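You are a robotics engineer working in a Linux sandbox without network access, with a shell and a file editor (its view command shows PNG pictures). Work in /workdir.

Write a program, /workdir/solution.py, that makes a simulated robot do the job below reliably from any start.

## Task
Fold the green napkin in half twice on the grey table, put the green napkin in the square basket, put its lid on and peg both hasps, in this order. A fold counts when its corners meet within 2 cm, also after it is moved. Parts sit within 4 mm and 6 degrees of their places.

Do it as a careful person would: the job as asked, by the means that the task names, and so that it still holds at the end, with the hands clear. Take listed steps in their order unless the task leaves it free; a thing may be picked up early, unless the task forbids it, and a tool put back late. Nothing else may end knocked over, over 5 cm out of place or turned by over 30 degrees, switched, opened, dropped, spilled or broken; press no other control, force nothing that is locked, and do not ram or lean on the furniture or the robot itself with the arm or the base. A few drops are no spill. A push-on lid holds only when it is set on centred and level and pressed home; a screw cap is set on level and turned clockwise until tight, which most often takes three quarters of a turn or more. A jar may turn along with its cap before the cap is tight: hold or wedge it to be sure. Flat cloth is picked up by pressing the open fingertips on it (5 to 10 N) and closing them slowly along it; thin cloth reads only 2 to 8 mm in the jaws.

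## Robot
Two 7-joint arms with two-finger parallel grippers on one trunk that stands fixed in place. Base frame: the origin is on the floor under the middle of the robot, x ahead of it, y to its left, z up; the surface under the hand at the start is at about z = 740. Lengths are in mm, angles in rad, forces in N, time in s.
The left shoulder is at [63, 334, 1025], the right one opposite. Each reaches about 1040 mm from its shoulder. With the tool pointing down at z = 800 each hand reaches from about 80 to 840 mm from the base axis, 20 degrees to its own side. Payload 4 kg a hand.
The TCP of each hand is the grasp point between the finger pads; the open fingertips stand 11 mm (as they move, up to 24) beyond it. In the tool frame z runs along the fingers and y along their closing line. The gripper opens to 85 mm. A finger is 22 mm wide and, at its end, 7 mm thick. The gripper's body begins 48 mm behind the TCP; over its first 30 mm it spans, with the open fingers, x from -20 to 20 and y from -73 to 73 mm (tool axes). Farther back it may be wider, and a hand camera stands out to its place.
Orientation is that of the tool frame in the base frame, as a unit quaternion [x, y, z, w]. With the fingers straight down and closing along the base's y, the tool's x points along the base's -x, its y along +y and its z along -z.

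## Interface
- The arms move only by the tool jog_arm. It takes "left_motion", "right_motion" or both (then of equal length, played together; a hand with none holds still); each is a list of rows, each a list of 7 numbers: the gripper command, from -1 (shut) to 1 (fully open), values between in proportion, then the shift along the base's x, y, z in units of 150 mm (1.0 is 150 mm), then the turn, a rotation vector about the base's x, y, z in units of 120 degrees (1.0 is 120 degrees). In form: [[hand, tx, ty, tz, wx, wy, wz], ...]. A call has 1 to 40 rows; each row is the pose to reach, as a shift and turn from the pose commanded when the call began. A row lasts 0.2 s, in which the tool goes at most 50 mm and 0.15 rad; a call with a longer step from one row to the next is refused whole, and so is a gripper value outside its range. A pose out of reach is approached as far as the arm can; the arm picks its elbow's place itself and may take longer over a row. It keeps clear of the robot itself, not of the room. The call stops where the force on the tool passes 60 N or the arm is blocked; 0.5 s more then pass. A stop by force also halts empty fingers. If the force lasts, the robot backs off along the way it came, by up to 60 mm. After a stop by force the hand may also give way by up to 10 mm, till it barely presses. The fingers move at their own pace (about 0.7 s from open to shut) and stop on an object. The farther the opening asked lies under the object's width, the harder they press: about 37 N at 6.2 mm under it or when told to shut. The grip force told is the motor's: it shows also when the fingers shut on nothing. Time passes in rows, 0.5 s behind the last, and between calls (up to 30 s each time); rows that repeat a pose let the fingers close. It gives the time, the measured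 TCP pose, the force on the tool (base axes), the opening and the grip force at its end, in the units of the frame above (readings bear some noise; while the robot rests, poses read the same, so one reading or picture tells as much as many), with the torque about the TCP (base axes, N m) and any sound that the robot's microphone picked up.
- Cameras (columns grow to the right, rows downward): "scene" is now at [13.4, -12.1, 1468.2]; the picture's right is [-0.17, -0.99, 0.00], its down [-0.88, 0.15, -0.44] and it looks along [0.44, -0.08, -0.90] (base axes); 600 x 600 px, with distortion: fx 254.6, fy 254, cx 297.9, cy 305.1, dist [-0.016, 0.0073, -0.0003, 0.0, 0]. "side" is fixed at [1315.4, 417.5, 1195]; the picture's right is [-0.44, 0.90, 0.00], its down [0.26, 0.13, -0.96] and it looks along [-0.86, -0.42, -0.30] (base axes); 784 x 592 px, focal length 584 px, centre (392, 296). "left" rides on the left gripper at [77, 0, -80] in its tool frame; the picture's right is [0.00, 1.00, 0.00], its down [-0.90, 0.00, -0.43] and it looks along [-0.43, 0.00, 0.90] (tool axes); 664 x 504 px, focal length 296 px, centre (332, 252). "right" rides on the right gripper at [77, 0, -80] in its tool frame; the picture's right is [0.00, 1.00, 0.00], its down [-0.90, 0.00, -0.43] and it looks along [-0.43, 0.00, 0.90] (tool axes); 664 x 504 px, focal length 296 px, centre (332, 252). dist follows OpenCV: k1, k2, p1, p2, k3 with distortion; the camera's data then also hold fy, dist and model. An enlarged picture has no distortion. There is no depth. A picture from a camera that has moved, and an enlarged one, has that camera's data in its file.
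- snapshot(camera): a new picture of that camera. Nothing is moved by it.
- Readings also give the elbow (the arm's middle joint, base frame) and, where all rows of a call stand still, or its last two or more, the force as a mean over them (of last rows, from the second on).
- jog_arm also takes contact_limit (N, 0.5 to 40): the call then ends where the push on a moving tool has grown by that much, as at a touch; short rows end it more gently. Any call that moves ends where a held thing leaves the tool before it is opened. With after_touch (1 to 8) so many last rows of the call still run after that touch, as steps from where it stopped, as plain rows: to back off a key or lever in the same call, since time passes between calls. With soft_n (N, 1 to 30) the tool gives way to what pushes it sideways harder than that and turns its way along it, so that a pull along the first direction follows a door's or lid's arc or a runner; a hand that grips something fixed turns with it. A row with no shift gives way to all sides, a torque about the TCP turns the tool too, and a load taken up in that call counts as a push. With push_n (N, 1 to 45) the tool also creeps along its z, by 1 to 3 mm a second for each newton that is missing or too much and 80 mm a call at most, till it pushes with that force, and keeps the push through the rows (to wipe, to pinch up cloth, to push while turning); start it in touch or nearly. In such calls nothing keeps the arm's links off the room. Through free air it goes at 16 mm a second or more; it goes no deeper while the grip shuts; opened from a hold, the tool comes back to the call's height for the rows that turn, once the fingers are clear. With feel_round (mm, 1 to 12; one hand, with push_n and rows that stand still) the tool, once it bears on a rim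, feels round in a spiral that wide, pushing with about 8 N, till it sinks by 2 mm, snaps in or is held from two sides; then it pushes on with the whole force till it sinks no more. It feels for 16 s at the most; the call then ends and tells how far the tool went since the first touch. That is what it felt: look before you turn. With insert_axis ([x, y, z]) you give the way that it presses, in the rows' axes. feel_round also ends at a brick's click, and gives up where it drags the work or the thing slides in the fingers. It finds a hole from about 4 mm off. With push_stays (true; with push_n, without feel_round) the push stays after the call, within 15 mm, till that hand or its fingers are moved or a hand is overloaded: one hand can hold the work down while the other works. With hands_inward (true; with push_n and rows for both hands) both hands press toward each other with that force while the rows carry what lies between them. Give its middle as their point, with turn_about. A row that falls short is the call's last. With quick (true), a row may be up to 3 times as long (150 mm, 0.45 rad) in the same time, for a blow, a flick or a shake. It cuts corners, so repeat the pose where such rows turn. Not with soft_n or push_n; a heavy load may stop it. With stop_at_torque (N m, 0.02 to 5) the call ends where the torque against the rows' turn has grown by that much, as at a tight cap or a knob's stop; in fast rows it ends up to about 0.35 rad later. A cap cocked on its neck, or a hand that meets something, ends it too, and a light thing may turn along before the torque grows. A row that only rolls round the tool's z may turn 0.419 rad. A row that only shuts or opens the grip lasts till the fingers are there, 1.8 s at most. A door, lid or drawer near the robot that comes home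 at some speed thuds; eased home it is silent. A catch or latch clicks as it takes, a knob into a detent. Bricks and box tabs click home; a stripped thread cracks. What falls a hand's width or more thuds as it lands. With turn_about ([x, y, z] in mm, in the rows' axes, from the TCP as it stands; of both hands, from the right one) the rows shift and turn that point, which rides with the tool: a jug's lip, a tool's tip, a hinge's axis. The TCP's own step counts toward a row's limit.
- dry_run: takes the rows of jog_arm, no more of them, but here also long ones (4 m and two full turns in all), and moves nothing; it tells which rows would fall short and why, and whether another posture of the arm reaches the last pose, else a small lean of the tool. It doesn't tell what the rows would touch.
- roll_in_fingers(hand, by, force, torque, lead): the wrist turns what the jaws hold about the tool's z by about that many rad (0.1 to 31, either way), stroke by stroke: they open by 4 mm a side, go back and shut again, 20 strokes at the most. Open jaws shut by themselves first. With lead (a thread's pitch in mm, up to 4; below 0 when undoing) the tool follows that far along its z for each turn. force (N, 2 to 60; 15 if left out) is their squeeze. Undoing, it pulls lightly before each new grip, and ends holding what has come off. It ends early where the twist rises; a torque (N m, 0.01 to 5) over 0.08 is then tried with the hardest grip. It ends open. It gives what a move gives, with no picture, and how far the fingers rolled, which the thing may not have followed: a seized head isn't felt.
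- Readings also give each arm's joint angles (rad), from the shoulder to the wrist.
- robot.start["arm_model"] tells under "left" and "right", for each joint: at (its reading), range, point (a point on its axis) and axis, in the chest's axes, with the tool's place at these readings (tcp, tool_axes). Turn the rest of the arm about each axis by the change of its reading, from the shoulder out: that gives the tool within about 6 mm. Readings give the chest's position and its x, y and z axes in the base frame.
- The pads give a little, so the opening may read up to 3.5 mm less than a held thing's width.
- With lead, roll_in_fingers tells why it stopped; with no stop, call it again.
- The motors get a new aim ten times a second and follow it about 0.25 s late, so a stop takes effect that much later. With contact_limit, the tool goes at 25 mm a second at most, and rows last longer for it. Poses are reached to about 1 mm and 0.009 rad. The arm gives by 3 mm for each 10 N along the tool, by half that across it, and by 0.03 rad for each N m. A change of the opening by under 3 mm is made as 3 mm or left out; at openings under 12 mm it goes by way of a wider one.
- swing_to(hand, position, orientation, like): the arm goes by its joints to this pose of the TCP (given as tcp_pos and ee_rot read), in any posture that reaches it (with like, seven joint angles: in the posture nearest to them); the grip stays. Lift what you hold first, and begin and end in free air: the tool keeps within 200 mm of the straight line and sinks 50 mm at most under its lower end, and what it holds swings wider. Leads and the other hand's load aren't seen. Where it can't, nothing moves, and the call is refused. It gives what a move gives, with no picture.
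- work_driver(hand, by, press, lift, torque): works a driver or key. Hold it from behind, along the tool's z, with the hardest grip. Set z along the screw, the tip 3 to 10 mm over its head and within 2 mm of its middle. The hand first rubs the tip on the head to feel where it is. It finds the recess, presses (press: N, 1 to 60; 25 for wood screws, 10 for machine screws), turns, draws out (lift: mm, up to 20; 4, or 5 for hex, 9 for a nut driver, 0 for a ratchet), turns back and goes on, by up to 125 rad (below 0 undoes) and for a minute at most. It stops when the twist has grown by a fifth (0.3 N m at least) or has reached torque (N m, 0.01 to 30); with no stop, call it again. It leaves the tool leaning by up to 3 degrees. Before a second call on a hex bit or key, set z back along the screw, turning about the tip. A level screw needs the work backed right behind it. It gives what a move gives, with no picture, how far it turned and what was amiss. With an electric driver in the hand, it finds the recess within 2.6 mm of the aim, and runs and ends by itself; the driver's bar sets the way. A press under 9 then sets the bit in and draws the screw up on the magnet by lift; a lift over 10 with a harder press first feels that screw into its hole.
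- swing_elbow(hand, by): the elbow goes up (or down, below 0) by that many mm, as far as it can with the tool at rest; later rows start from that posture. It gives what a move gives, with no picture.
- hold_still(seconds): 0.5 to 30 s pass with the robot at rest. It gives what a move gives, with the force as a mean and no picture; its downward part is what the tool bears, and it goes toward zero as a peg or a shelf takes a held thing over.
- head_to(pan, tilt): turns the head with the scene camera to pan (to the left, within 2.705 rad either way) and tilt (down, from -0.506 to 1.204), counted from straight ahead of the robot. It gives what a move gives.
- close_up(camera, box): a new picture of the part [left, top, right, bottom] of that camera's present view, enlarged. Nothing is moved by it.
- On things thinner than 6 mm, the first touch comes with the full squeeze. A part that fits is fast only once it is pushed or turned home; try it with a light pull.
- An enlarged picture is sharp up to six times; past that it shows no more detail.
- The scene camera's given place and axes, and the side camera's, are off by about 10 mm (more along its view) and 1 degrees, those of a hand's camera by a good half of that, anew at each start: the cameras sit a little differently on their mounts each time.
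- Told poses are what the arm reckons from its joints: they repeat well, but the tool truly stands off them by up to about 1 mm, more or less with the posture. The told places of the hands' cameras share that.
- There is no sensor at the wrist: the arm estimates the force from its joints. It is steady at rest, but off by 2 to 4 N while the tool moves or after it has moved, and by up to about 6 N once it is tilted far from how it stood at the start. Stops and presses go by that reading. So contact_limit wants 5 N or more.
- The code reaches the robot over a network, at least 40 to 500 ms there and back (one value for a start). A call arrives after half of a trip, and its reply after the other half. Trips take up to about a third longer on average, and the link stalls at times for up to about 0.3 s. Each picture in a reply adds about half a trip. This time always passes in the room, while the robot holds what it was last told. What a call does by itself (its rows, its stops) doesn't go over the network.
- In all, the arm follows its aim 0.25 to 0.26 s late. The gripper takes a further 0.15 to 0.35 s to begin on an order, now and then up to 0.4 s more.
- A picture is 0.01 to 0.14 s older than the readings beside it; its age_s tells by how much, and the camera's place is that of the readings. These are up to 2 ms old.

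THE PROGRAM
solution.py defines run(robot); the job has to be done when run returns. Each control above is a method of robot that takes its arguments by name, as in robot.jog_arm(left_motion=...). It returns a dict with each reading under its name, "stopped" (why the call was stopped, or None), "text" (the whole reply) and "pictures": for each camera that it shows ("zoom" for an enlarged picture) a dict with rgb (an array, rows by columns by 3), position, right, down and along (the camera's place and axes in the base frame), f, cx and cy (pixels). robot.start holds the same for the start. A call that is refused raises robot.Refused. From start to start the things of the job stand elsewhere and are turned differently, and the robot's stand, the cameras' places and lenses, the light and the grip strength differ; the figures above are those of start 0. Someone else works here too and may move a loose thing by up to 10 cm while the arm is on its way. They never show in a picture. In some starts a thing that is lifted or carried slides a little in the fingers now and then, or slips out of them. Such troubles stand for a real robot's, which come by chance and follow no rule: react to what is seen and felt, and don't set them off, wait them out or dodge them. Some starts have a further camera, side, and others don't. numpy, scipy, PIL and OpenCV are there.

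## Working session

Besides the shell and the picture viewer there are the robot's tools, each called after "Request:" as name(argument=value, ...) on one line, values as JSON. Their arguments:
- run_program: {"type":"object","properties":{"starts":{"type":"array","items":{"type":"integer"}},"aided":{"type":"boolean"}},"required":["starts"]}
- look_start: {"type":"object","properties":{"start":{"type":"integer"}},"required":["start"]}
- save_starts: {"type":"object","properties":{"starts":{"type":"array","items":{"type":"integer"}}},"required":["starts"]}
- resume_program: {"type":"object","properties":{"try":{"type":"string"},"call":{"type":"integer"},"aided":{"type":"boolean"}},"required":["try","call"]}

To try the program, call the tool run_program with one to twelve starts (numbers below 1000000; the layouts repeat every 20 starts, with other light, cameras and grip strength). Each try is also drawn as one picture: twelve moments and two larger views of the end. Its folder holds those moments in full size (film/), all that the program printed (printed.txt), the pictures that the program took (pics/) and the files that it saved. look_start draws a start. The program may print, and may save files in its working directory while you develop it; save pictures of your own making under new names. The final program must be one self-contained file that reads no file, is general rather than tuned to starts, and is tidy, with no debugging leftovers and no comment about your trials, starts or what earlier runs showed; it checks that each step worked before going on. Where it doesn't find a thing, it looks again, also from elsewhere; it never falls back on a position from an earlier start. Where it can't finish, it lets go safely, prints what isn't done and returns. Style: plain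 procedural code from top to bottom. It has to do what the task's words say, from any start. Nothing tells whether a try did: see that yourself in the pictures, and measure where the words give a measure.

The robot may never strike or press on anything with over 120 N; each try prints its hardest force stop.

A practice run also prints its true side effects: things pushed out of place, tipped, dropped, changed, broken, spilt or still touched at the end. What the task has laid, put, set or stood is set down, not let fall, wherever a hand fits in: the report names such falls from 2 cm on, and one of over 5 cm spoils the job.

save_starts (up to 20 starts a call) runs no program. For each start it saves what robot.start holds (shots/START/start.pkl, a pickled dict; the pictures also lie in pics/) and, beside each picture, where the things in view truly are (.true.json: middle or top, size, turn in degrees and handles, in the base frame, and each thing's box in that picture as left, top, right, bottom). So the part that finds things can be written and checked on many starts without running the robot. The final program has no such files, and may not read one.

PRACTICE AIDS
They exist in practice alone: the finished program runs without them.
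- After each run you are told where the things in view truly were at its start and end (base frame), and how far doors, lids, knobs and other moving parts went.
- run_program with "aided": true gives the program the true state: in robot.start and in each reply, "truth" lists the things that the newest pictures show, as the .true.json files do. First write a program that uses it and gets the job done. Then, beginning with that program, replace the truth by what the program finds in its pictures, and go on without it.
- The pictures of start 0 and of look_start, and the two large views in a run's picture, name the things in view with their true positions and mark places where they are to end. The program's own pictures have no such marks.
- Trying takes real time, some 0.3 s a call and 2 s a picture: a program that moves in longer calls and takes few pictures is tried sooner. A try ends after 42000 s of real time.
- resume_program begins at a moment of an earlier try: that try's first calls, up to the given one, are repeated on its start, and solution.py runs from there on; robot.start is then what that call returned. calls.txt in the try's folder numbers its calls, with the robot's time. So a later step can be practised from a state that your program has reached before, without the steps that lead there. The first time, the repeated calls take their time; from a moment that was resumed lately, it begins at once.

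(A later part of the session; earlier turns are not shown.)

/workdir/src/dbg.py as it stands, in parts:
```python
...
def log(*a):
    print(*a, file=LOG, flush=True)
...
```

Request:
run_program(starts=[0,1,3,4,6,8,9,10,12,13,16,19], aided=true)

```text
start 0: the program ran to its end; ended at 183 s after 98 calls; force stops 0; side effects: none; picture: runs/033_start0/film.png
truly, at the start (base frame, mm): green napkin middle [549.0, -29.0, 759.0], its own corners [[519.0, -17.0, 741.0], [460.0, -105.0, 741.0], [591.0, -159.0, 741.0], [664.0, 84.0, 741.0]], 33% lying open; grey table top [635.0, -140.0, 740.0], turned -90.0 degrees; square basket top [550.0, -334.0, 745.0], turned -77.0 degrees; plaited basket middle [550.0, -334.0, 770.0], turned -77.0 degrees; plaited lid middle [472.0, 316.0, 759.0], turned -21.0 degrees; basket peg middle [317.0, -258.0, 760.0], turned -106.0 degrees; basket peg middle [328.0, -425.0, 760.0], turned -88.0 degrees; folded blue t-shirt middle [481.0, -605.0, 771.0], turned -89.0 degrees; folded blue t-shirt middle [480.0, -613.0, 750.0], turned -91.0 degrees
truly, at the end (base frame, mm): green napkin middle [554.0, -324.0, 748.0], its own corners [[628.0, -243.0, 749.0], [609.0, -219.0, 750.0], [619.0, -219.0, 749.0], [617.0, -220.0, 748.0]], 26% lying open; grey table top [635.0, -140.0, 740.0], turned -90.0 degrees; square basket top [550.0, -334.0, 745.0], turned -77.0 degrees; plaited basket middle [550.0, -334.0, 770.0], turned -77.0 degrees; plaited lid middle [472.0, 355.0, 759.0], turned -91.0 degrees; basket peg middle [317.0, -258.0, 760.0], turned -106.0 degrees; basket peg middle [328.0, -425.0, 760.0], turned -88.0 degrees; folded blue t-shirt middle [481.0, -605.0, 771.0], turned -89.0 degrees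; folded blue t-shirt middle [480.0, -613.0, 750.0], turned -91.0 degrees

start 1: the program ran to its end; ended at 183 s after 83 calls; force stops 0; side effects: none; picture: runs/033_start1/film.png
truly, at the start (base frame, mm): green napkin middle [577.0, 64.0, 759.0], its own corners [[541.0, 78.0, 741.0], [473.0, -6.0, 773.0], [640.0, -43.0, 741.0], [623.0, 178.0, 741.0]], 30% lying open; grey table top [635.0, -90.0, 740.0], turned -90.0 degrees; square basket top [571.0, -274.0, 745.0], turned -82.0 degrees; plaited basket middle [571.0, -274.0, 770.0], turned -82.0 degrees; plaited lid middle [495.0, 358.0, 759.0], turned 107.0 degrees; basket peg middle [336.0, -244.0, 760.0], turned -100.0 degrees; basket peg middle [335.0, -392.0, 760.0], turned -70.0 degrees; folded blue t-shirt middle [481.0, -555.0, 771.0], turned -89.0 degrees; folded blue t-shirt middle [480.0, -563.0, 750.0], turned -91.0 degrees
truly, at the end (base frame, mm): green napkin middle [565.0, -262.0, 748.0], its own corners [[625.0, -161.0, 746.0], [611.0, -157.0, 748.0], [651.0, -178.0, 746.0], [623.0, -159.0, 746.0]], 27% lying open; grey table top [635.0, -90.0, 740.0], turned -90.0 degrees; square basket top [571.0, -274.0, 745.0], turned -82.0 degrees; plaited basket middle [571.0, -274.0, 770.0], turned -82.0 degrees; plaited lid middle [486.0, 406.0, 759.0], turned 95.0 degrees; basket peg middle [336.0, -244.0, 760.0], turned -100.0 degrees; basket peg middle [335.0, -392.0, 760.0], turned -70.0 degrees; folded blue t-shirt middle [481.0, -555.0, 771.0], turned -89.0 degrees; folded blue t-shirt middle [480.0, -563.0, 750.0], turned -91.0 degrees

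start 3: the program ran to its end; ended at 218 s after 113 calls; force stops 0; side effects: none; picture: runs/033_start3/film.png
truly, at the start (base frame, mm): green napkin middle [521.0, 63.0, 760.0], its own corners [[479.0, 77.0, 741.0], [425.0, 8.0, 741.0], [584.0, -25.0, 741.0], [581.0, 173.0, 741.0]], 32% lying open; grey table top [585.0, -90.0, 740.0], turned -90.0 degrees; square basket top [500.0, -276.0, 745.0], turned -84.0 degrees; plaited basket middle [500.0, -276.0, 770.0], turned -84.0 degrees; plaited lid middle [429.0, 355.0, 759.0], turned -77.0 degrees; basket peg middle [278.0, -239.0, 760.0], turned -99.0 degrees; basket peg middle [301.0, -356.0, 760.0], turned -96.0 degrees; folded blue t-shirt middle [431.0, -555.0, 771.0], turned -89.0 degrees; folded blue t-shirt middle [430.0, -563.0, 750.0], turned -91.0 degrees; small yellow t-shirt middle [793.0, -581.0, 772.0], its own corners (two of the hem, then the upper outer ends) [[714.0, -585.0, 741.0], [786.0, -577.0, 741.0], [842.0, -679.0, 741.0], [738.0, -504.0, 741.0]], the middle of its top edge [877.0, -603.0, 745.0], 20% lying open
truly, at the end (base frame, mm): green napkin middle [509.0, -268.0, 749.0], its own corners [[584.0, -168.0, 746.0], [587.0, -193.0, 755.0], [574.0, -179.0, 766.0], [587.0, -177.0, 746.0]], 25% lying open; grey table top [585.0, -90.0, 740.0], turned -90.0 degrees; square basket top [500.0, -277.0, 745.0], turned -84.0 degrees; plaited basket middle [500.0, -277.0, 770.0], turned -84.0 degrees; plaited lid middle [428.0, 402.0, 759.0], turned -89.0 degrees; basket peg middle [278.0, -239.0, 760.0], turned -99.0 degrees; basket peg middle [301.0, -356.0, 760.0], turned -96.0 degrees; folded blue t-shirt middle [431.0, -555.0, 771.0], turned -89.0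 degrees; folded blue t-shirt middle [430.0, -563.0, 750.0], turned -91.0 degrees

start 4: the program ran to its end; ended at 245 s after 113 calls; force stops 0; side effects: none; picture: runs/033_start4/film.png
truly, at the start (base frame, mm): green napkin middle [530.0, -9.0, 758.0], its own corners [[501.0, 0.0, 741.0], [434.0, -81.0, 741.0], [612.0, -126.0, 741.0], [640.0, 124.0, 741.0]], 37% lying open; grey table top [635.0, -90.0, 740.0], turned -90.0 degrees; square basket top [572.0, -274.0, 745.0], turned -7.0 degrees; plaited basket middle [572.0, -274.0, 770.0], turned -7.0 degrees; plaited lid middle [464.0, 422.0, 759.0], turned -149.0 degrees; basket peg middle [333.0, -222.0, 760.0], turned -105.0 degrees; basket peg middle [326.0, -348.0, 760.0], turned -72.0 degrees; folded blue t-shirt middle [481.0, -555.0, 771.0], turned -89.0 degrees; folded blue t-shirt middle [480.0, -563.0, 750.0], turned -91.0 degrees
truly, at the end (base frame, mm): green napkin middle [588.0, 133.0, 747.0], its own corners [[717.0, -58.0, 742.0], [379.0, 25.0, 741.0], [495.0, 157.0, 741.0], [700.0, 262.0, 741.0]], 65% lying open; grey table top [635.0, -90.0, 740.0], turned -90.0 degrees; square basket top [572.0, -274.0, 745.0], turned -7.0 degrees; plaited basket middle [572.0, -274.0, 770.0], turned -7.0 degrees; plaited lid middle [464.0, 426.0, 759.0], turned -90.0 degrees; basket peg middle [333.0, -222.0, 760.0], turned -105.0 degrees; basket peg middle [326.0, -348.0, 760.0], turned -72.0 degrees

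start 6: the program ran to its end; ended at 199 s after 104 calls; force stops 0; side effects: none; picture: runs/033_start6/film.png
truly, at the start (base frame, mm): green napkin middle [450.0, -59.0, 759.0], its own corners [[432.0, -29.0, 741.0], [350.0, -119.0, 741.0], [485.0, -195.0, 741.0], [565.0, 42.0, 741.0]], 35% lying open; grey table top [585.0, -140.0, 740.0], turned -90.0 degrees; square basket top [506.0, -314.0, 745.0], turned -84.0 degrees; plaited basket middle [506.0, -314.0, 770.0], turned -84.0 degrees; plaited lid middle [436.0, 302.0, 759.0], turned 58.0 degrees; basket peg middle [306.0, -303.0, 760.0], turned -115.0 degrees; basket peg middle [287.0, -444.0, 760.0], turned -89.0 degrees; folded blue t-shirt middle [431.0, -605.0, 771.0], turned -89.0 degrees; folded blue t-shirt middle [430.0, -613.0, 750.0], turned -91.0 degrees
truly, at the end (base frame, mm): green napkin middle [503.0, -315.0, 750.0], its own corners [[574.0, -233.0, 755.0], [541.0, -215.0, 747.0], [582.0, -230.0, 747.0], [568.0, -205.0, 754.0]], 26% lying open; grey table top [585.0, -140.0, 740.0], turned -90.0 degrees; square basket top [506.0, -314.0, 745.0], turned -84.0 degrees; plaited basket middle [506.0, -314.0, 770.0], turned -84.0 degrees; plaited lid middle [436.0, 363.0, 759.0], turned 90.0 degrees; basket peg middle [306.0, -303.0, 760.0], turned -115.0 degrees; basket peg middle [287.0, -444.0, 760.0], turned -89.0 degrees; folded blue t-shirt middle [431.0, -605.0, 771.0], turned -89.0 degrees; folded blue t-shirt middle [430.0, -613.0, 750.0], turned -91.0 degrees

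start 8: the program ran to its end; ended at 266 s after 127 calls; force stops 0; side effects: none; picture: runs/033_start8/film.png
truly, at the start (base frame, mm): green napkin middle [423.0, 21.0, 760.0], its own corners [[402.0, 35.0, 741.0], [327.0, -40.0, 741.0], [480.0, -101.0, 741.0], [542.0, 140.0, 741.0]], 34% lying open; grey table top [585.0, -140.0, 740.0], turned -90.0 degrees; square basket top [498.0, -323.0, 745.0], turned -98.0 degrees; plaited basket middle [498.0, -323.0, 770.0], turned -98.0 degrees; plaited lid middle [414.0, 309.0, 759.0], turned 168.0 degrees; basket peg middle [292.0, -280.0, 760.0], turned -106.0 degrees; basket peg middle [281.0, -406.0, 760.0], turned -83.0 degrees; folded blue t-shirt middle [431.0, -605.0, 771.0], turned -89.0 degrees; folded blue t-shirt middle [430.0, -613.0, 750.0], turned -91.0 degrees
truly, at the end (base frame, mm): green napkin middle [491.0, -317.0, 750.0], its own corners [[579.0, -256.0, 748.0], [564.0, -226.0, 766.0], [574.0, -230.0, 751.0], [555.0, -230.0, 753.0]], 26% lying open; grey table top [585.0, -140.0, 740.0], turned -90.0 degrees; square basket top [498.0, -323.0, 745.0], turned -98.0 degrees; plaited basket middle [498.0, -323.0, 770.0], turned -98.0 degrees; plaited lid middle [420.0, 357.0, 759.0], turned 91.0 degrees; basket peg middle [292.0, -280.0, 760.0], turned -106.0 degrees; basket peg middle [281.0, -406.0, 760.0], turned -83.0 degrees; folded blue t-shirt middle [431.0, -605.0, 771.0], turned -89.0 degrees; folded blue t-shirt middle [430.0, -613.0, 750.0], turned -91.0 degrees

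start 9: the program ran to its end; ended at 222 s after 99 calls; force stops 0; side effects: none; picture: runs/033_start9/film.png
truly, at the start (base frame, mm): green napkin middle [568.0, 9.0, 759.0], its own corners [[525.0, 31.0, 741.0], [459.0, -59.0, 749.0], [600.0, -146.0, 741.0], [663.0, 107.0, 741.0]], 34% lying open; grey table top [635.0, -90.0, 740.0], turned -90.0 degrees; square basket top [577.0, -287.0, 745.0], turned -87.0 degrees; plaited basket middle [577.0, -287.0, 770.0], turned -87.0 degrees; plaited lid middle [487.0, 410.0, 759.0], turned -106.0 degrees; basket peg middle [343.0, -225.0, 760.0], turned -59.0 degrees; basket peg middle [358.0, -392.0, 760.0], turned -69.0 degrees; folded blue t-shirt middle [481.0, -555.0, 771.0], turned -89.0 degrees; folded blue t-shirt middle [480.0, -563.0, 750.0], turned -91.0 degrees
truly, at the end (base frame, mm): green napkin middle [474.0, 49.0, 742.0], its own corners [[649.0, 226.0, 744.0], [308.0, 223.0, 741.0], [308.0, -122.0, 745.0], [640.0, -122.0, 741.0]], 93% lying open; grey table top [635.0, -90.0, 740.0], turned -90.0 degrees; square basket top [577.0, -287.0, 745.0], turned -87.0 degrees; plaited basket middle [577.0, -287.0, 770.0], turned -87.0 degrees; plaited lid middle [487.0, 385.0, 759.0], turned -90.0 degrees; basket peg middle [343.0, -225.0, 760.0], turned -59.0 degrees; basket peg middle [358.0, -392.0, 760.0], turned -69.0 degrees

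start 10: the program ran to its end; ended at 249 s after 127 calls; force stops 0; side effects: none; picture: runs/033_start10/film.png
truly, at the start (base frame, mm): green napkin middle [570.0, 10.0, 757.0], its own corners [[535.0, 23.0, 741.0], [485.0, -81.0, 741.0], [668.0, -80.0, 741.0], [624.0, 110.0, 741.0]], 32% lying open; grey table top [635.0, -140.0, 740.0], turned -90.0 degrees; square basket top [564.0, -326.0, 745.0], turned -78.0 degrees; plaited basket middle [564.0, -326.0, 770.0], turned -78.0 degrees; plaited lid middle [449.0, 349.0, 759.0], turned 176.0 degrees; basket peg middle [340.0, -286.0, 760.0], turned -101.0 degrees; basket peg middle [325.0, -434.0, 760.0], turned -101.0 degrees; folded blue t-shirt middle [481.0, -605.0, 771.0], turned -89.0 degrees; folded blue t-shirt middle [480.0, -613.0, 750.0], turned -91.0 degrees
truly, at the end (base frame, mm): green napkin middle [550.0, -336.0, 750.0], its own corners [[597.0, -224.0, 750.0], [623.0, -289.0, 749.0], [583.0, -223.0, 747.0], [621.0, -235.0, 762.0]], 27% lying open; grey table top [635.0, -140.0, 740.0], turned -90.0 degrees; square basket top [564.0, -326.0, 745.0], turned -78.0 degrees; plaited basket middle [564.0, -326.0, 770.0], turned -78.0 degrees; plaited lid middle [449.0, 362.0, 759.0], turned 90.0 degrees; basket peg middle [340.0, -286.0, 760.0], turned -101.0 degrees; basket peg middle [325.0, -434.0, 760.0], turned -101.0 degrees; folded blue t-shirt middle [481.0, -605.0, 771.0], turned -89.0 degrees; folded blue t-shirt middle [480.0, -613.0, 750.0], turned -91.0 degrees

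start 12: the program ran to its end; ended at 259 s after 105 calls; force stops 0; side effects: none; picture: runs/033_start12/film.png
truly, at the start (base frame, mm): green napkin middle [551.0, 123.0, 760.0], its own corners [[523.0, 160.0, 741.0], [444.0, 95.0, 741.0], [570.0, -26.0, 741.0], [627.0, 196.0, 741.0]], 31% lying open; grey table top [685.0, -40.0, 740.0], turned -90.0 degrees; square basket top [615.0, -208.0, 745.0], turned -103.0 degrees; plaited basket middle [615.0, -208.0, 770.0], turned -103.0 degrees; plaited lid middle [530.0, 414.0, 759.0], turned 172.0 degrees; basket peg middle [407.0, -184.0, 760.0], turned -91.0 degrees; basket peg middle [406.0, -340.0, 760.0], turned -95.0 degrees; folded blue t-shirt middle [531.0, -505.0, 771.0], turned -89.0 degrees; folded blue t-shirt middle [530.0, -513.0, 750.0], turned -91.0 degrees
truly, at the end (base frame, mm): green napkin middle [565.0, 148.0, 742.0], its own corners [[734.0, 322.0, 743.0], [391.0, 321.0, 741.0], [393.0, -28.0, 741.0], [713.0, -8.0, 741.0]], 95% lying open; grey table top [685.0, -40.0, 740.0], turned -90.0 degrees; square basket top [615.0, -208.0, 745.0], turned -103.0 degrees; plaited basket middle [615.0, -208.0, 770.0], turned -103.0 degrees; plaited lid middle [532.0, 480.0, 759.0], turned 90.0 degrees; basket peg middle [407.0, -184.0, 760.0], turned -91.0 degrees; basket peg middle [406.0, -340.0, 760.0], turned -95.0 degrees

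start 13: the program ran to its end; ended at 231 s after 100 calls; force stops 0; side effects: none; picture: runs/033_start13/film.png
truly, at the start (base frame, mm): green napkin middle [541.0, 16.0, 758.0], its own corners [[506.0, 38.0, 741.0], [433.0, -15.0, 741.0], [618.0, -83.0, 741.0], [617.0, 119.0, 741.0]], 34% lying open; grey table top [635.0, -90.0, 740.0], turned -90.0 degrees; square basket top [584.0, -287.0, 745.0], turned -97.0 degrees; plaited basket middle [584.0, -287.0, 770.0], turned -97.0 degrees; plaited lid middle [496.0, 360.0, 759.0], turned -18.0 degrees; basket peg middle [350.0, -252.0, 760.0], turned -83.0 degrees; basket peg middle [339.0, -385.0, 760.0], turned -94.0 degrees; folded blue t-shirt middle [481.0, -555.0, 771.0], turned -89.0 degrees; folded blue t-shirt middle [480.0, -563.0, 750.0], turned -91.0 degrees
truly, at the end (base frame, mm): green napkin middle [581.0, -294.0, 751.0], its own corners [[666.0, -287.0, 753.0], [663.0, -265.0, 760.0], [667.0, -268.0, 761.0], [660.0, -274.0, 762.0]], 21% lying open; grey table top [635.0, -90.0, 740.0], turned -90.0 degrees; square basket top [584.0, -287.0, 745.0], turned -97.0 degrees; plaited basket middle [584.0, -287.0, 770.0], turned -97.0 degrees; plaited lid middle [496.0, 392.0, 759.0], turned -90.0 degrees; basket peg middle [350.0, -252.0, 760.0], turned -83.0 degrees; basket peg middle [339.0, -385.0, 760.0], turned -94.0 degrees; folded blue t-shirt middle [481.0, -555.0, 771.0], turned -89.0 degrees; folded blue t-shirt middle [480.0, -563.0, 750.0], turned -91.0 degrees

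start 16: the program ran to its end; ended at 216 s after 111 calls; force stops 0; side effects: none; picture: runs/033_start16/film.png
truly, at the start (base frame, mm): green napkin middle [529.0, 102.0, 762.0], its own corners [[494.0, 115.0, 741.0], [430.0, 27.0, 762.0], [590.0, -33.0, 741.0], [565.0, 187.0, 741.0]], 31% lying open; grey table top [585.0, 10.0, 740.0], turned -90.0 degrees; square basket top [528.0, -202.0, 745.0], turned -92.0 degrees; plaited basket middle [528.0, -202.0, 770.0], turned -92.0 degrees; plaited lid middle [434.0, 456.0, 759.0], turned 57.0 degrees; basket peg middle [319.0, -142.0, 760.0], turned -115.0 degrees; basket peg middle [279.0, -260.0, 760.0], turned -89.0 degrees; folded blue t-shirt middle [431.0, -455.0, 771.0], turned -89.0 degrees; folded blue t-shirt middle [430.0, -463.0, 750.0], turned -91.0 degrees; small yellow t-shirt middle [793.0, -481.0, 772.0], its own corners (two of the hem, then the upper outer ends) [[714.0, -486.0, 741.0], [786.0, -477.0, 741.0], [842.0, -579.0, 741.0], [738.0, -404.0, 741.0]], the middle of its top edge [877.0, -503.0, 745.0], 20% lying open
truly, at the end (base frame, mm): green napkin middle [534.0, -205.0, 750.0], its own corners [[623.0, -119.0, 746.0], [622.0, -137.0, 752.0], [613.0, -120.0, 747.0], [622.0, -124.0, 747.0]], 24% lying open; grey table top [585.0, 10.0, 740.0], turned -90.0 degrees; square basket top [528.0, -202.0, 745.0], turned -92.0 degrees; plaited basket middle [528.0, -202.0, 770.0], turned -92.0 degrees; plaited lid middle [434.0, 468.0, 759.0], turned 90.0 degrees; basket peg middle [319.0, -142.0, 760.0], turned -115.0 degrees; basket peg middle [279.0, -260.0, 760.0], turned -89.0 degrees; folded blue t-shirt middle [431.0, -455.0, 771.0], turned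 -89.0 degrees; folded blue t-shirt middle [430.0, -463.0, 750.0], turned -91.0 degrees

start 19: the program ran to its end; ended at 177 s after 83 calls; force stops 0; side effects: none; picture: runs/033_start19/film.png
truly, at the start (base frame, mm): green napkin middle [567.0, -49.0, 757.0], its own corners [[529.0, -41.0, 741.0], [466.0, -95.0, 741.0], [631.0, -156.0, 741.0], [656.0, 64.0, 741.0]], 35% lying open; grey table top [635.0, -240.0, 740.0], turned -90.0 degrees; square basket top [564.0, -446.0, 745.0], turned -98.0 degrees; plaited basket middle [564.0, -446.0, 770.0], turned -98.0 degrees; plaited lid middle [487.0, 236.0, 759.0], turned -71.0 degrees; basket peg middle [319.0, -372.0, 760.0], turned -88.0 degrees; basket peg middle [364.0, -504.0, 760.0], turned -86.0 degrees; folded blue t-shirt middle [481.0, -705.0, 771.0], turned -89.0 degrees; folded blue t-shirt middle [480.0, -713.0, 750.0], turned -91.0 degrees
truly, at the end (base frame, mm): green napkin middle [564.0, -451.0, 752.0], its own corners [[650.0, -370.0, 746.0], [645.0, -436.0, 764.0], [648.0, -440.0, 754.0], [609.0, -355.0, 747.0]], 22% lying open; grey table top [635.0, -240.0, 740.0], turned -90.0 degrees; square basket top [564.0, -446.0, 745.0], turned -98.0 degrees; plaited basket middle [564.0, -446.0, 770.0], turned -98.0 degrees; plaited lid middle [487.0, 235.0, 759.0], turned -89.0 degrees; basket peg middle [319.0, -372.0, 760.0], turned -88.0 degrees; basket peg middle [364.0, -504.0, 760.0], turned -86.0 degrees; folded blue t-shirt middle [481.0, -705.0, 771.0], turned -89.0 degrees; folded blue t-shirt middle [480.0, -713.0, 750.0], turned -91.0 degrees
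```

```bash
cd /workdir; cat > tools/sum3.py <<'E'
import re,sys,json,glob,numpy as np
run=sys.argv[1]; part=sys.argv[2]
J=lambda a:str(np.round(a).astype(int).tolist()).replace(' ','').replace('],[',' ').replace('[','').replace(']','')
for s in sys.argv[3:] or sorted((d.split('start')[1] for d in glob.glob(f'/workdir/runs/{run}_start*')),key=int):
    L=open(f'/workdir/runs/{run}_start{s}/log.txt').read().split('\n'); out=[]; order=None; folding=False
    for i,l in enumerate(L):
        if l.startswith('layout'): print('==',s,re.sub(r"['{} ]",'',l[7:])[:150] if 'v' in part else '',end=' ')
        if l.startswith('## 1shut'): folding=True
        if 'f' in part and not folding:
            if l.startswith('MISFIT'): out.append(re.search(r'area 0?([\d.]+)',l)[1][:-1])
            if l.startswith('EARS'): out.append('E'+l[5:].replace(' ',''))
            if l.startswith('TRUE'): out.append('T'+re.sub(r'[ .]+',',',l[6:-2].strip()))
            if l.startswith('AIR'): out.append('a'+'/'.join(re.findall(r'\d+',re.findall(r'\[[^\]]*\]',l)[2])))
            if l.startswith('FIX'): out.append('x'+l.split()[-1][:-2])
            if l.startswith(('DEEP','NO HOLD')): out.append(l)
            if l.startswith('PINCH'): out.append('p'+'/'.join(re.findall(r' w([\d.]+)',l)))
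        m=re.match(r'## (\w+) t=(\d+) (\S+ \S+) (\[\[.*\]\]) (\S+)',l)
        if m and 't' in part:
            c=np.array(json.loads(m[4]),float); t=m[1]
            d=np.linalg.norm(c[:,None]-c,axis=2)
            if t=='1shut':
                far=np.argsort(-c[:,0])[:2]; nr=np.argsort(-c[:,0])[2:]
                order=[far[np.argmax(c[far,1])],nr[np.argmax(c[nr,1])],nr[np.argmin(c[nr,1])],far[np.argmin(c[far,1])]]
                order=[order[1],order[0],order[3],order[2]]; out.append('order'+J(order))
            elif t=='FOLD1': out.append('F1 %s %s'%(J((c[order[1]]-c[order[0]])[:2]),J((c[order[2]]-c[order[3]])[:2])))
            elif t[0]!='1': out.append('\n     %-6s %3.0f [%s] %s top%d'%(t,d.max(),J((c[order]-c[order[0]])[1:]),m[3] if t[0]=='T' else '',float(m[5])-740))
        if ('stopped' in l and 'as was asked' not in l and 'left the tool' not in l) or ('SHORT' in l and float(re.search(r'\[\s*(\S+)',l)[1])>12): out.append('!'+l[:70])
    print(' '.join(out))
E
python tools/sum3.py 033 f
```

```text
== 0  .28 p2.1/2.1 .76 p2.1/2.1 .93 E[-1,2,0,18] T333,338,355,332 p1.2/49.7 x45 x45 x45 .93 E[0,2,0,3] T336,351,356,322 p2.1/2.1
== 1  .25 p2.1/2.1 .69 p2.1/2.1 a339/290 .94 E[4,3,4,0] T353,351,347,346 p2.1/2.1
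== 3  .28 p0.0/3.0 .26 p1.9/3.0 .61 p3.0/1.9 .88 p1.9/1.9 a335/263 a335/263 a335/263 a335/263 .95 E[2,0,1,0] T346,347,355,349 p1.9/1.9
== 4  .32 p0.0/2.0 .29 p2.0/2.0 .56 p2.0/2.3 .74 p2.9/2.0 .77 p11.2/2.0 a231/318 .46 p2.3/2.0 .46 p3.2/2.0 .62
== 6  .32 p1.6/2.0 .54 p2.3/2.0 .79 p2.0/2.0 a293/336 a294/338 a294/338 a294/338 .94 E[4,2,1,4] T348,344,346,354 p2.0/2.0
== 8  .31 p2.0/2.4 .72 p2.0/3.2 .76 p2.0/2.0 a340/277 .94 E[0,7,0,17] T349,331,332,349 p0.8/50.4 x403 x403 x403 .94 E[1,6,0,18] T353,330,319,351 p1.6/50.4 x414 x414 x414 .93 E[0,6,0,4] T354,324,307,351 p2.0/2.0
== 9  .30 p2.9/2.2 .72 p2.2/2.2 .92 p2.2/2.2 a337/280 a336/281 a336/281 a336/281 .95 E[17,6,3,3] T338,348,355,332 p1.4/50.4 x43 x43 x43 .91 p2.2/2.5 a253/333 a253/330 a253/330 a253/330 .90
== 10  .27 p1.7/2.9 .73 p2.0/2.0 a312/270 .95 E[0,1,5,21] T326,354,352,334 p1.2/49.9 x46 x45 x45 .92 p2.3/2.0 a255/330 .95 E[12,2,4,0] T342,354,349,336 p0.0/49.6 x54 x54 x54 .93 E[5,5,2,1] T342,356,354,328 p2.0/2.0
== 12  .25 p1.9/1.9 .79 p1.9/0.0 .80 p1.9/2.2 a264/338 a264/337 a264/337 a264/337 .89 p1.9/1.9 .95 E[4,20,1,1] T334,354,351,333 p49.6/1.9 x38 x37 x37 .92 p1.9/1.9 a264/336 a264/335 a264/335 a264/335 .92
== 13  .29 p1.6/6.0 .71 p2.1/2.1 a273/239 .72 p2.1/2.1 a331/277 .95 E[7,3,1,1] T346,352,347,347 p2.1/2.1
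== 16  .25 p2.0/6.4 .62 p2.0/2.4 a252/284 a252/289 a252/288 a252/288 .84 p2.0/2.0 a332/283 a333/283 a333/283 a333/283 .94 E[4,0,1,2] T352,350,345,344 p2.0/2.0
== 19  .29 p1.6/2.0 .77 p2.0/2.0 a330/284 .95 E[2,3,3,-1] T349,357,351,340 p2.0/2.0
```

```bash
cd /workdir && python tools/sum3.py 033 tv 0 1 3 6 8 10 13 16 19 | grep -v -E "Tgate|Trim"
```

```text
== 0 k:0,flip:0,dwell:3,fix:[(30,44),(20,50),(45,50)],fixes:0,scoop:(35,0,0),top:825,tilt:0.35 order3,2,1,0 F1 15,6 0,-1 
     ROLL03  13 [2,2,1 -8,9,1 3,2,4]  top31 
     FOLD2   13 [1,2,1 -9,9,1 2,2,4]  top20 
     Tdown   13 [2,1,1 -8,9,1 3,2,4] 85.1/0 46.7/0 top19 
     Tshut   18 [2,1,1 -8,9,1 4,-4,3] 85.1/0 2.8/11 top35 
     Tin     31 [1,1,1 -8,1,2 11,-23,1] 85.1/0 2.3/11 top45 
     END     31 [2,1,1 -8,1,2 11,-23,1]  top31
== 1 k:1,flip:1,dwell:0,fix:[(30,44),(20,50),(45,50)],fixes:0,scoop:(35,0,0),top:845,tilt:0.35 order3,0,1,2 F1 -1,13 4,8 
     ROLL03  25 [-2,12,0 -16,19,0 -7,23,0]  top28 
     FOLD2   25 [-2,12,0 -16,19,0 -8,23,0]  top18 
     Tdown   25 [-2,12,0 -16,19,0 -8,23,0] 85.2/0 47.1/0 top18 
     Tshut   25 [-1,13,0 -15,20,1 -5,17,2] 85.2/0 2.4/29 top25 
     Tin     45 [1,-1,0 -13,2,2 27,-19,0] 85.2/0 2.4/29 top35 
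     END     45 [2,-2,0 -12,2,2 28,-19,0]  top31
== 3 k:3,flip:0,dwell:3,fix:[(30,44),(20,50),(45,50)],fixes:1,scoop:(35,0,0),top:830,tilt:0.55 order0,3,2,1 F1 2,-10 -3,-4 
     ROLL05  27 [-2,-5,1 -17,0,21 -3,-19,10]  top28 
     FOLD2   27 [-2,-5,1 -17,-1,21 -2,-19,10]  top24 
     Tdown   27 [-2,-5,1 -17,0,21 -2,-19,10] 85.1/0 46.6/0 top24 
     Tshut   26 [-2,-5,1 -17,-1,20 -2,-18,10] 85.1/0 4.1/5 top40 
     Tin     27 [4,-9,0 -10,-11,20 4,-25,9] 85.1/0 2.2/36 top37 
     END     27 [3,-9,0 -10,-11,20 3,-25,9]  top37
== 6 k:6,flip:0,dwell:3,fix:[(30,44),(20,50),(45,50)],fixes:2,scoop:(48,0,0),top:845,tilt:0.35 order3,2,1,0 F1 5,-3 -17,-9 
     ROLL03  45 [3,-3,1 -36,19,-1 -5,5,3]  top43 
     FOLD2   45 [3,-2,0 -36,20,-2 -5,6,2]  top34 
     Tdown   45 [3,-2,0 -36,20,-2 -6,6,2] 85.1/0 59.9/0 top34 
     Tshut   45 [3,-2,0 -37,19,-1 -7,7,3] 85.1/0 4.0/8 top37 
     Tin     43 [14,-25,-7 -27,-11,-7 7,-28,1] 85.1/0 3.6/7 top47 
     END     44 [14,-25,-7 -27,-10,-7 6,-28,1]  top40
== 8 k:8,flip:1,dwell:0,fix:[(30,44),(20,50),(45,50)],fixes:2,scoop:(48,0,0),top:830,tilt:0.35 order1,2,3,0 F1 2,4 5,7 
     ROLL03  14 [1,4,1 -9,5,1 5,2,1]  top29 
     FOLD2   12 [1,4,1 -8,5,1 4,2,1]  top17 
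     Tdown   12 [1,4,1 -8,5,1 4,2,1] 84.8/0 60.0/0 top17 
     Tshut   13 [1,4,1 -8,5,2 4,1,1] 84.8/0 8.4/30 top27 
     Tin     35 [9,-2,-16 -9,-2,-14 13,-26,-19] 84.8/0 4.0/13 top50 
     END     38 [10,-4,-15 -9,-4,-13 15,-30,-18]  top31
== 10 k:10,flip:1,dwell:0,fix:[(30,44),(20,50),(45,50)],fixes:3,scoop:(40,5,0),top:845,tilt:0.55 order2,3,0,1 F1 36,-24 -1,-24 
     ROLL05  52 [38,-20,11 5,18,0 20,-18,2]  top39 
     FOLD2   52 [38,-20,11 5,18,0 20,-18,2]  top38 
     Tdown   52 [38,-20,11 5,18,0 20,-18,2] 84.7/0 52.8/0 top38 
     Tshut   52 [38,-21,15 6,17,1 21,-27,3] 84.7/0 10.4/32 top43 
     Tin     77 [37,-14,16 13,-1,4 38,-67,2] 84.7/0 3.2/8 top52 
     END     77 [38,-12,15 14,-1,3 40,-66,2]  top45
== 13 k:13,flip:1,dwell:0,fix:[(30,44),(20,50),(45,50)],fixes:4,scoop:(50,0,1),top:825,tilt:0.35 order1,2,3,0 F1 -6,-3 -3,4 
     ROLL03  12 [-1,0,1 -2,-7,2 6,-10,2]  top28 
     FOLD2   12 [-1,0,1 -2,-7,2 6,-10,2]  top18 
     Tdown   12 [-1,0,1 -2,-7,2 6,-10,2] 85.3/0 61.9/0 top18 
     Tshut   20 [-1,0,1 -5,-8,2 5,-19,3] 85.3/0 6.0/20 top40 
     Tin     24 [3,-3,0 -3,-9,1 2,-23,-8] 85.3/0 3.1/28 top50 
     END     23 [4,-3,1 -3,-9,2 3,-22,-7]  top38
== 16 k:16,flip:0,dwell:3,fix:[(30,44),(20,50),(45,50)],fixes:5,scoop:(50,0,1),top:845,tilt:0.55 order0,3,2,1 F1 1,-6 0,3 
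     ROLL05  18 [0,-1,1 -13,11,0 -5,-4,6]  top27 
     FOLD2   18 [0,-1,1 -13,11,0 -4,-4,6]  top25 
     Tdown   18 [0,-1,1 -13,11,0 -4,-3,6] 85.1/0 62.0/0 top26 
     Tshut   22 [0,-2,1 -14,9,0 -3,-9,5] 85.1/0 2.9/36 top35 
     Tin     20 [-2,-5,1 -10,-1,1 -1,-18,6] 85.1/0 2.9/36 top47 
     END     20 [-1,-5,1 -10,-1,1 -1,-18,6]  top41
== 19 k:19,flip:1,dwell:0,fix:[(30,44),(20,50),(45,50)],fixes:5,scoop:(50,0,1),top:830,tilt:0.55 order3,0,1,2 F1 36,5 41,-2 
     ROLL05  36 [36,5,0 21,19,2 17,9,23]  top29 
     FOLD2   36 [36,5,0 21,19,2 16,9,22]  top23 
     Tdown   36 [36,5,0 21,19,2 17,9,22] 85.2/0 62.0/0 top23 
     Tshut   36 [36,6,0 21,17,2 27,4,11] 85.2/0 4.0/25 top37 
     Tin     93 [41,-16,-1 36,-81,15 38,-85,2] 85.2/0 3.6/25 top49 
     END     94 [41,-15,-1 36,-81,17 39,-85,7]  top51
```

```bash
cd /workdir && ls && ls src tools 2>/dev/null; cat src/lib3.py
```

```text
__pycache__
pics
runs
shots
solution.py
src
start0
tools
v
src:
cals.py
chain.py
chain2.py
chain3.py
cloth.py
cloth2.py
cloth3.py
cloth4.py
cloth5.py
dbg.py
exp1.py
exp10.py
exp11.py
exp12.py
exp13.py
exp14.py
exp15.py
exp16.py
exp17.py
exp18.py
exp19.py
exp2.py
exp3.py
exp4.py
exp5.py
exp6.py
exp7.py
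exp8.py
exp9.py
lib0.py
lib1.py
lib2.py
lib3.py

tools:
cal.py
ear2.py
ear3.py
earpic.py
ears.py
f1.py
fake.py
flat.py
heap.py
kin.py
ld.py
mk7.sh
mk8.sh
mont.py
p1.py
rect.py
sum.py
sum2.py
sum3.py
sv.py
t_fake.py
t_hold.py
tips.py
tri.py
import re
import time
import cv2
import numpy as np
from scipy.optimize import least_squares
from scipy.spatial.transform import Rotation

HANDS = ("left", "right")
SIDE = {"left": 1, "right": -1}
SHOULDER = {"left": np.array([60.0, 335.0, 1025.0]), "right": np.array([60.0, -335.0, 1025.0])}
TABLE_Z = 740.0
UP = np.array([0.0, 0.0, 1.0])
TIP = 24.3
now = {}
grip = {"left": 85.0, "right": 85.0}

def note(reply):
    now.update({k: v for k, v in reply.items() if k != "pictures"})
    return reply

def where(hand):
    return np.array(now[hand + "_tcp_pos"], float)

def facing(hand):
    return Rotation.from_quat(now[hand + "_ee_rot"])

def gap(hand):
    return now[hand + "_gripper_width"]

def at(xy, z):
    return np.array([xy[0], xy[1], z], float)

def unit(angle):
    return np.array([np.cos(angle), np.sin(angle)])

def heading(v):
    return np.arctan2(v[1], v[0])

def nearest(angle, to, period):
    return to + (angle - to + period / 2) % period - period / 2

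def tool(yaw, lean=(0, 0)):
    """Fingers down, the camera toward yaw, the wrist leaning by lean (rad along x and y)."""
    return Rotation.from_rotvec([-lean[1], lean[0], 0]) * Rotation.from_euler("xz", [np.pi, yaw])

def bearing(hand, xy):
    return heading(np.asarray(xy)[:2] - SHOULDER[hand][:2])

def reaches(hand, pos, rot):
    return 272 < np.linalg.norm(pos - 309.5 * rot.apply(UP) - SHOULDER[hand]) < 718

def play(robot, tracks, regardless=False, **options):
    """Sends rows of (position, orientation, opening) for one hand or both, in as many calls as they need."""
    while True:
        jump = max(max(np.linalg.norm(t[0][0] - where(h)) / 49, (t[0][1] * facing(h).inv()).magnitude() / 0.145) for h, t in tracks.items())
        lead = np.arange(1, np.ceil(jump)) / np.ceil(jump)
        tracks = {h: [(where(h) + s * (t[0][0] - where(h)), Rotation.from_rotvec(s * (t[0][1] * facing(h).inv()).as_rotvec()) * facing(h), t[0][2]) for s in lead] + t
                  for h, t in tracks.items()}
        turned = np.max([[(rot * facing(h).inv()).magnitude() for _, rot, _ in t[:40]] for h, t in tracks.items()], axis=0)
        count = np.argmax(np.r_[turned > 2.8, True])
        motions = {h + "_motion": [[float(np.clip(width / 42.5 - 1, -1, 1)), *((pos - where(h)) / 150).tolist(),
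                                    *((rot * facing(h).inv()).as_rotvec() / np.radians(120)).tolist()]
                                   for pos, rot, width in t[:count]] for h, t in tracks.items()}
        reply = note(robot.jog_arm(**motions, **options))
        grip.update({h: t[count - 1][2] for h, t in tracks.items()})
        if reply["stopped"]:
            log('stopped', reply['stopped'][:110])
            if not (regardless and "left the tool" in reply["stopped"]):
                return reply
            count = int(re.search(r"row (\d+)", reply["stopped"])[1])
            reply = dict(reply, stopped=None)
        tracks = {h: t[count:] for h, t in tracks.items()}
        if not any(tracks.values()):
            return reply

def move(robot, speed=230.0, **goals):
    """goals: hand=[(pos, rot or None, width or None), ...]"""
    options = {k: goals.pop(k) for k in list(goals) if k not in HANDS}
    state = {h: (where(h), facing(h), grip[h]) for h in goals}
    tracks = {h: [] for h in goals}
    for leg in range(len(next(iter(goals.values())))):
        ends, turns, rows = {}, {}, 1
        for h in goals:
            goal = list(goals[h][leg]) + [None, None]
            ends[h] = tuple(state[h][i] if goal[i] is None else goal[i] for i in range(3))
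            middle = tool(bearing(h, (state[h][0] + ends[h][0]) / 2))
            turns[h] = middle, (state[h][1] * middle.inv()).as_rotvec(), (ends[h][1] * middle.inv()).as_rotvec()
            rows = max(rows, np.linalg.norm(ends[h][0] - state[h][0]) / (0.2 * speed), np.linalg.norm(turns[h][2] - turns[h][1]) / 0.135)
        rows = int(np.ceil(rows))
        for h in goals:
            middle, a, b = turns[h]
            for s in np.arange(1, rows + 1) / rows:
                tracks[h].append((state[h][0] + s * (ends[h][0] - state[h][0]), Rotation.from_rotvec(a + s * (b - a)) * middle, ends[h][2]))
            state[h] = ends[h]
    reply = play(robot, tracks, **options)
    for h in goals:
        e = np.linalg.norm(where(h) - state[h][0]), (facing(h) * state[h][1].inv()).magnitude()
        if not reply['stopped'] and (e[0] > 6 or e[1] > 0.04) and 'push_n' not in options: log('SHORT', h, np.round(e, 2), state[h][0].round(), now[h + '_joint angles'])
    return reply

def stand(robot, hand, pos, rot):
    like = [-SIDE[hand] * bearing(hand, pos), 0.4, 0, 1.5, 0, 1.25, 0]
    note(robot.swing_to(hand=hand, position=list(map(float, pos)), orientation=rot.as_quat().tolist(), like=like))

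def project(pic, points):
    d = np.asarray(points, float) - pic["position"]
    depth = d @ pic["along"]
    return np.stack([pic["cx"] + pic["f"] * (d @ pic["right"]) / depth, pic["cy"] + pic["f"] * (d @ pic["down"]) / depth], -1)

def top_view(pic, centre, half, z=TABLE_Z + 1, step=1.0):
    """rows along x, columns along y"""
    a = np.arange(-half, half + step / 2, step)
    x, y = np.meshgrid(centre[0] + a, centre[1] + a, indexing="ij")
    uv = project(pic, np.stack([x, y, np.full_like(x, z)], -1)).astype(np.float32)
    return cv2.remap(pic["rgb"], uv[..., 0] - 0.5, uv[..., 1] - 0.5, cv2.INTER_LINEAR)

camera_error = {"left": np.zeros(6), "right": np.zeros(6)}

def corrected(pic, error):
    """The picture with its camera shifted (mm) and turned (rad) in its own axes."""
    axes = np.array([pic["right"], pic["down"], pic["along"]]).T
    right, down, along = (axes @ Rotation.from_rotvec(error[3:]).as_matrix()).T
    return dict(pic, position=pic["position"] + axes @ error[:3], right=right, down=down, along=along)

def on_plane(pic, uv, z):
    rays = np.outer(uv[:, 0] - pic["cx"], pic["right"]) + np.outer(uv[:, 1] - pic["cy"], pic["down"]) + pic["f"] * np.asarray(pic["along"])
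    return (pic["position"] + rays * ((z - pic["position"][2]) / rays[:, 2])[:, None])[:, :2]

def mount_error(pics, centre, z):
    sift = cv2.SIFT_create(1500, contrastThreshold=0.01)
    found = []
    for pic in pics:
        keys, looks = sift.detectAndCompute(cv2.cvtColor(top_view(pic, centre, 200, z, 0.8), cv2.COLOR_RGB2GRAY), None)
        xy = (np.array([k.pt[::-1] for k in keys]) - 0.25) * 0.8 - 200 + centre
        uv = project(pic, np.c_[xy, np.full(len(xy), z)])
        seen = (uv > 8).all(1) & (uv < (656, 295)).all(1)
        found.append((uv[seen], xy[seen], looks[seen]))
    pairs = []
    for i in range(len(pics)):
        for j in range(i):
            best = cv2.BFMatcher().knnMatch(found[i][2], found[j][2], k=2)
            a, b = np.array([(p.queryIdx, p.trainIdx) for p, q in best if p.distance < 0.75 * q.distance], int).reshape(-1, 2).T
            near = np.linalg.norm(found[i][1][a] - found[j][1][b], axis=1) < 45
            pairs.append((i, j, found[i][0][a[near]], found[j][0][b[near]]))

    def misses(error):
        cams = [corrected(pic, error) for pic in pics]
        return np.concatenate([(on_plane(cams[i], a, z) - on_plane(cams[j], b, z)).ravel() for i, j, a, b in pairs])

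    error = np.zeros(6)
    for scale in (6, 2, 0.5):
        error = least_squares(misses, error, loss="cauchy", f_scale=scale, x_scale=[1, 1, 1, .003, .003, .003]).x
    r = np.linalg.norm(misses(error).reshape(-1, 2), axis=1)
    return error, (r < 1.5).sum(), len(r)
```

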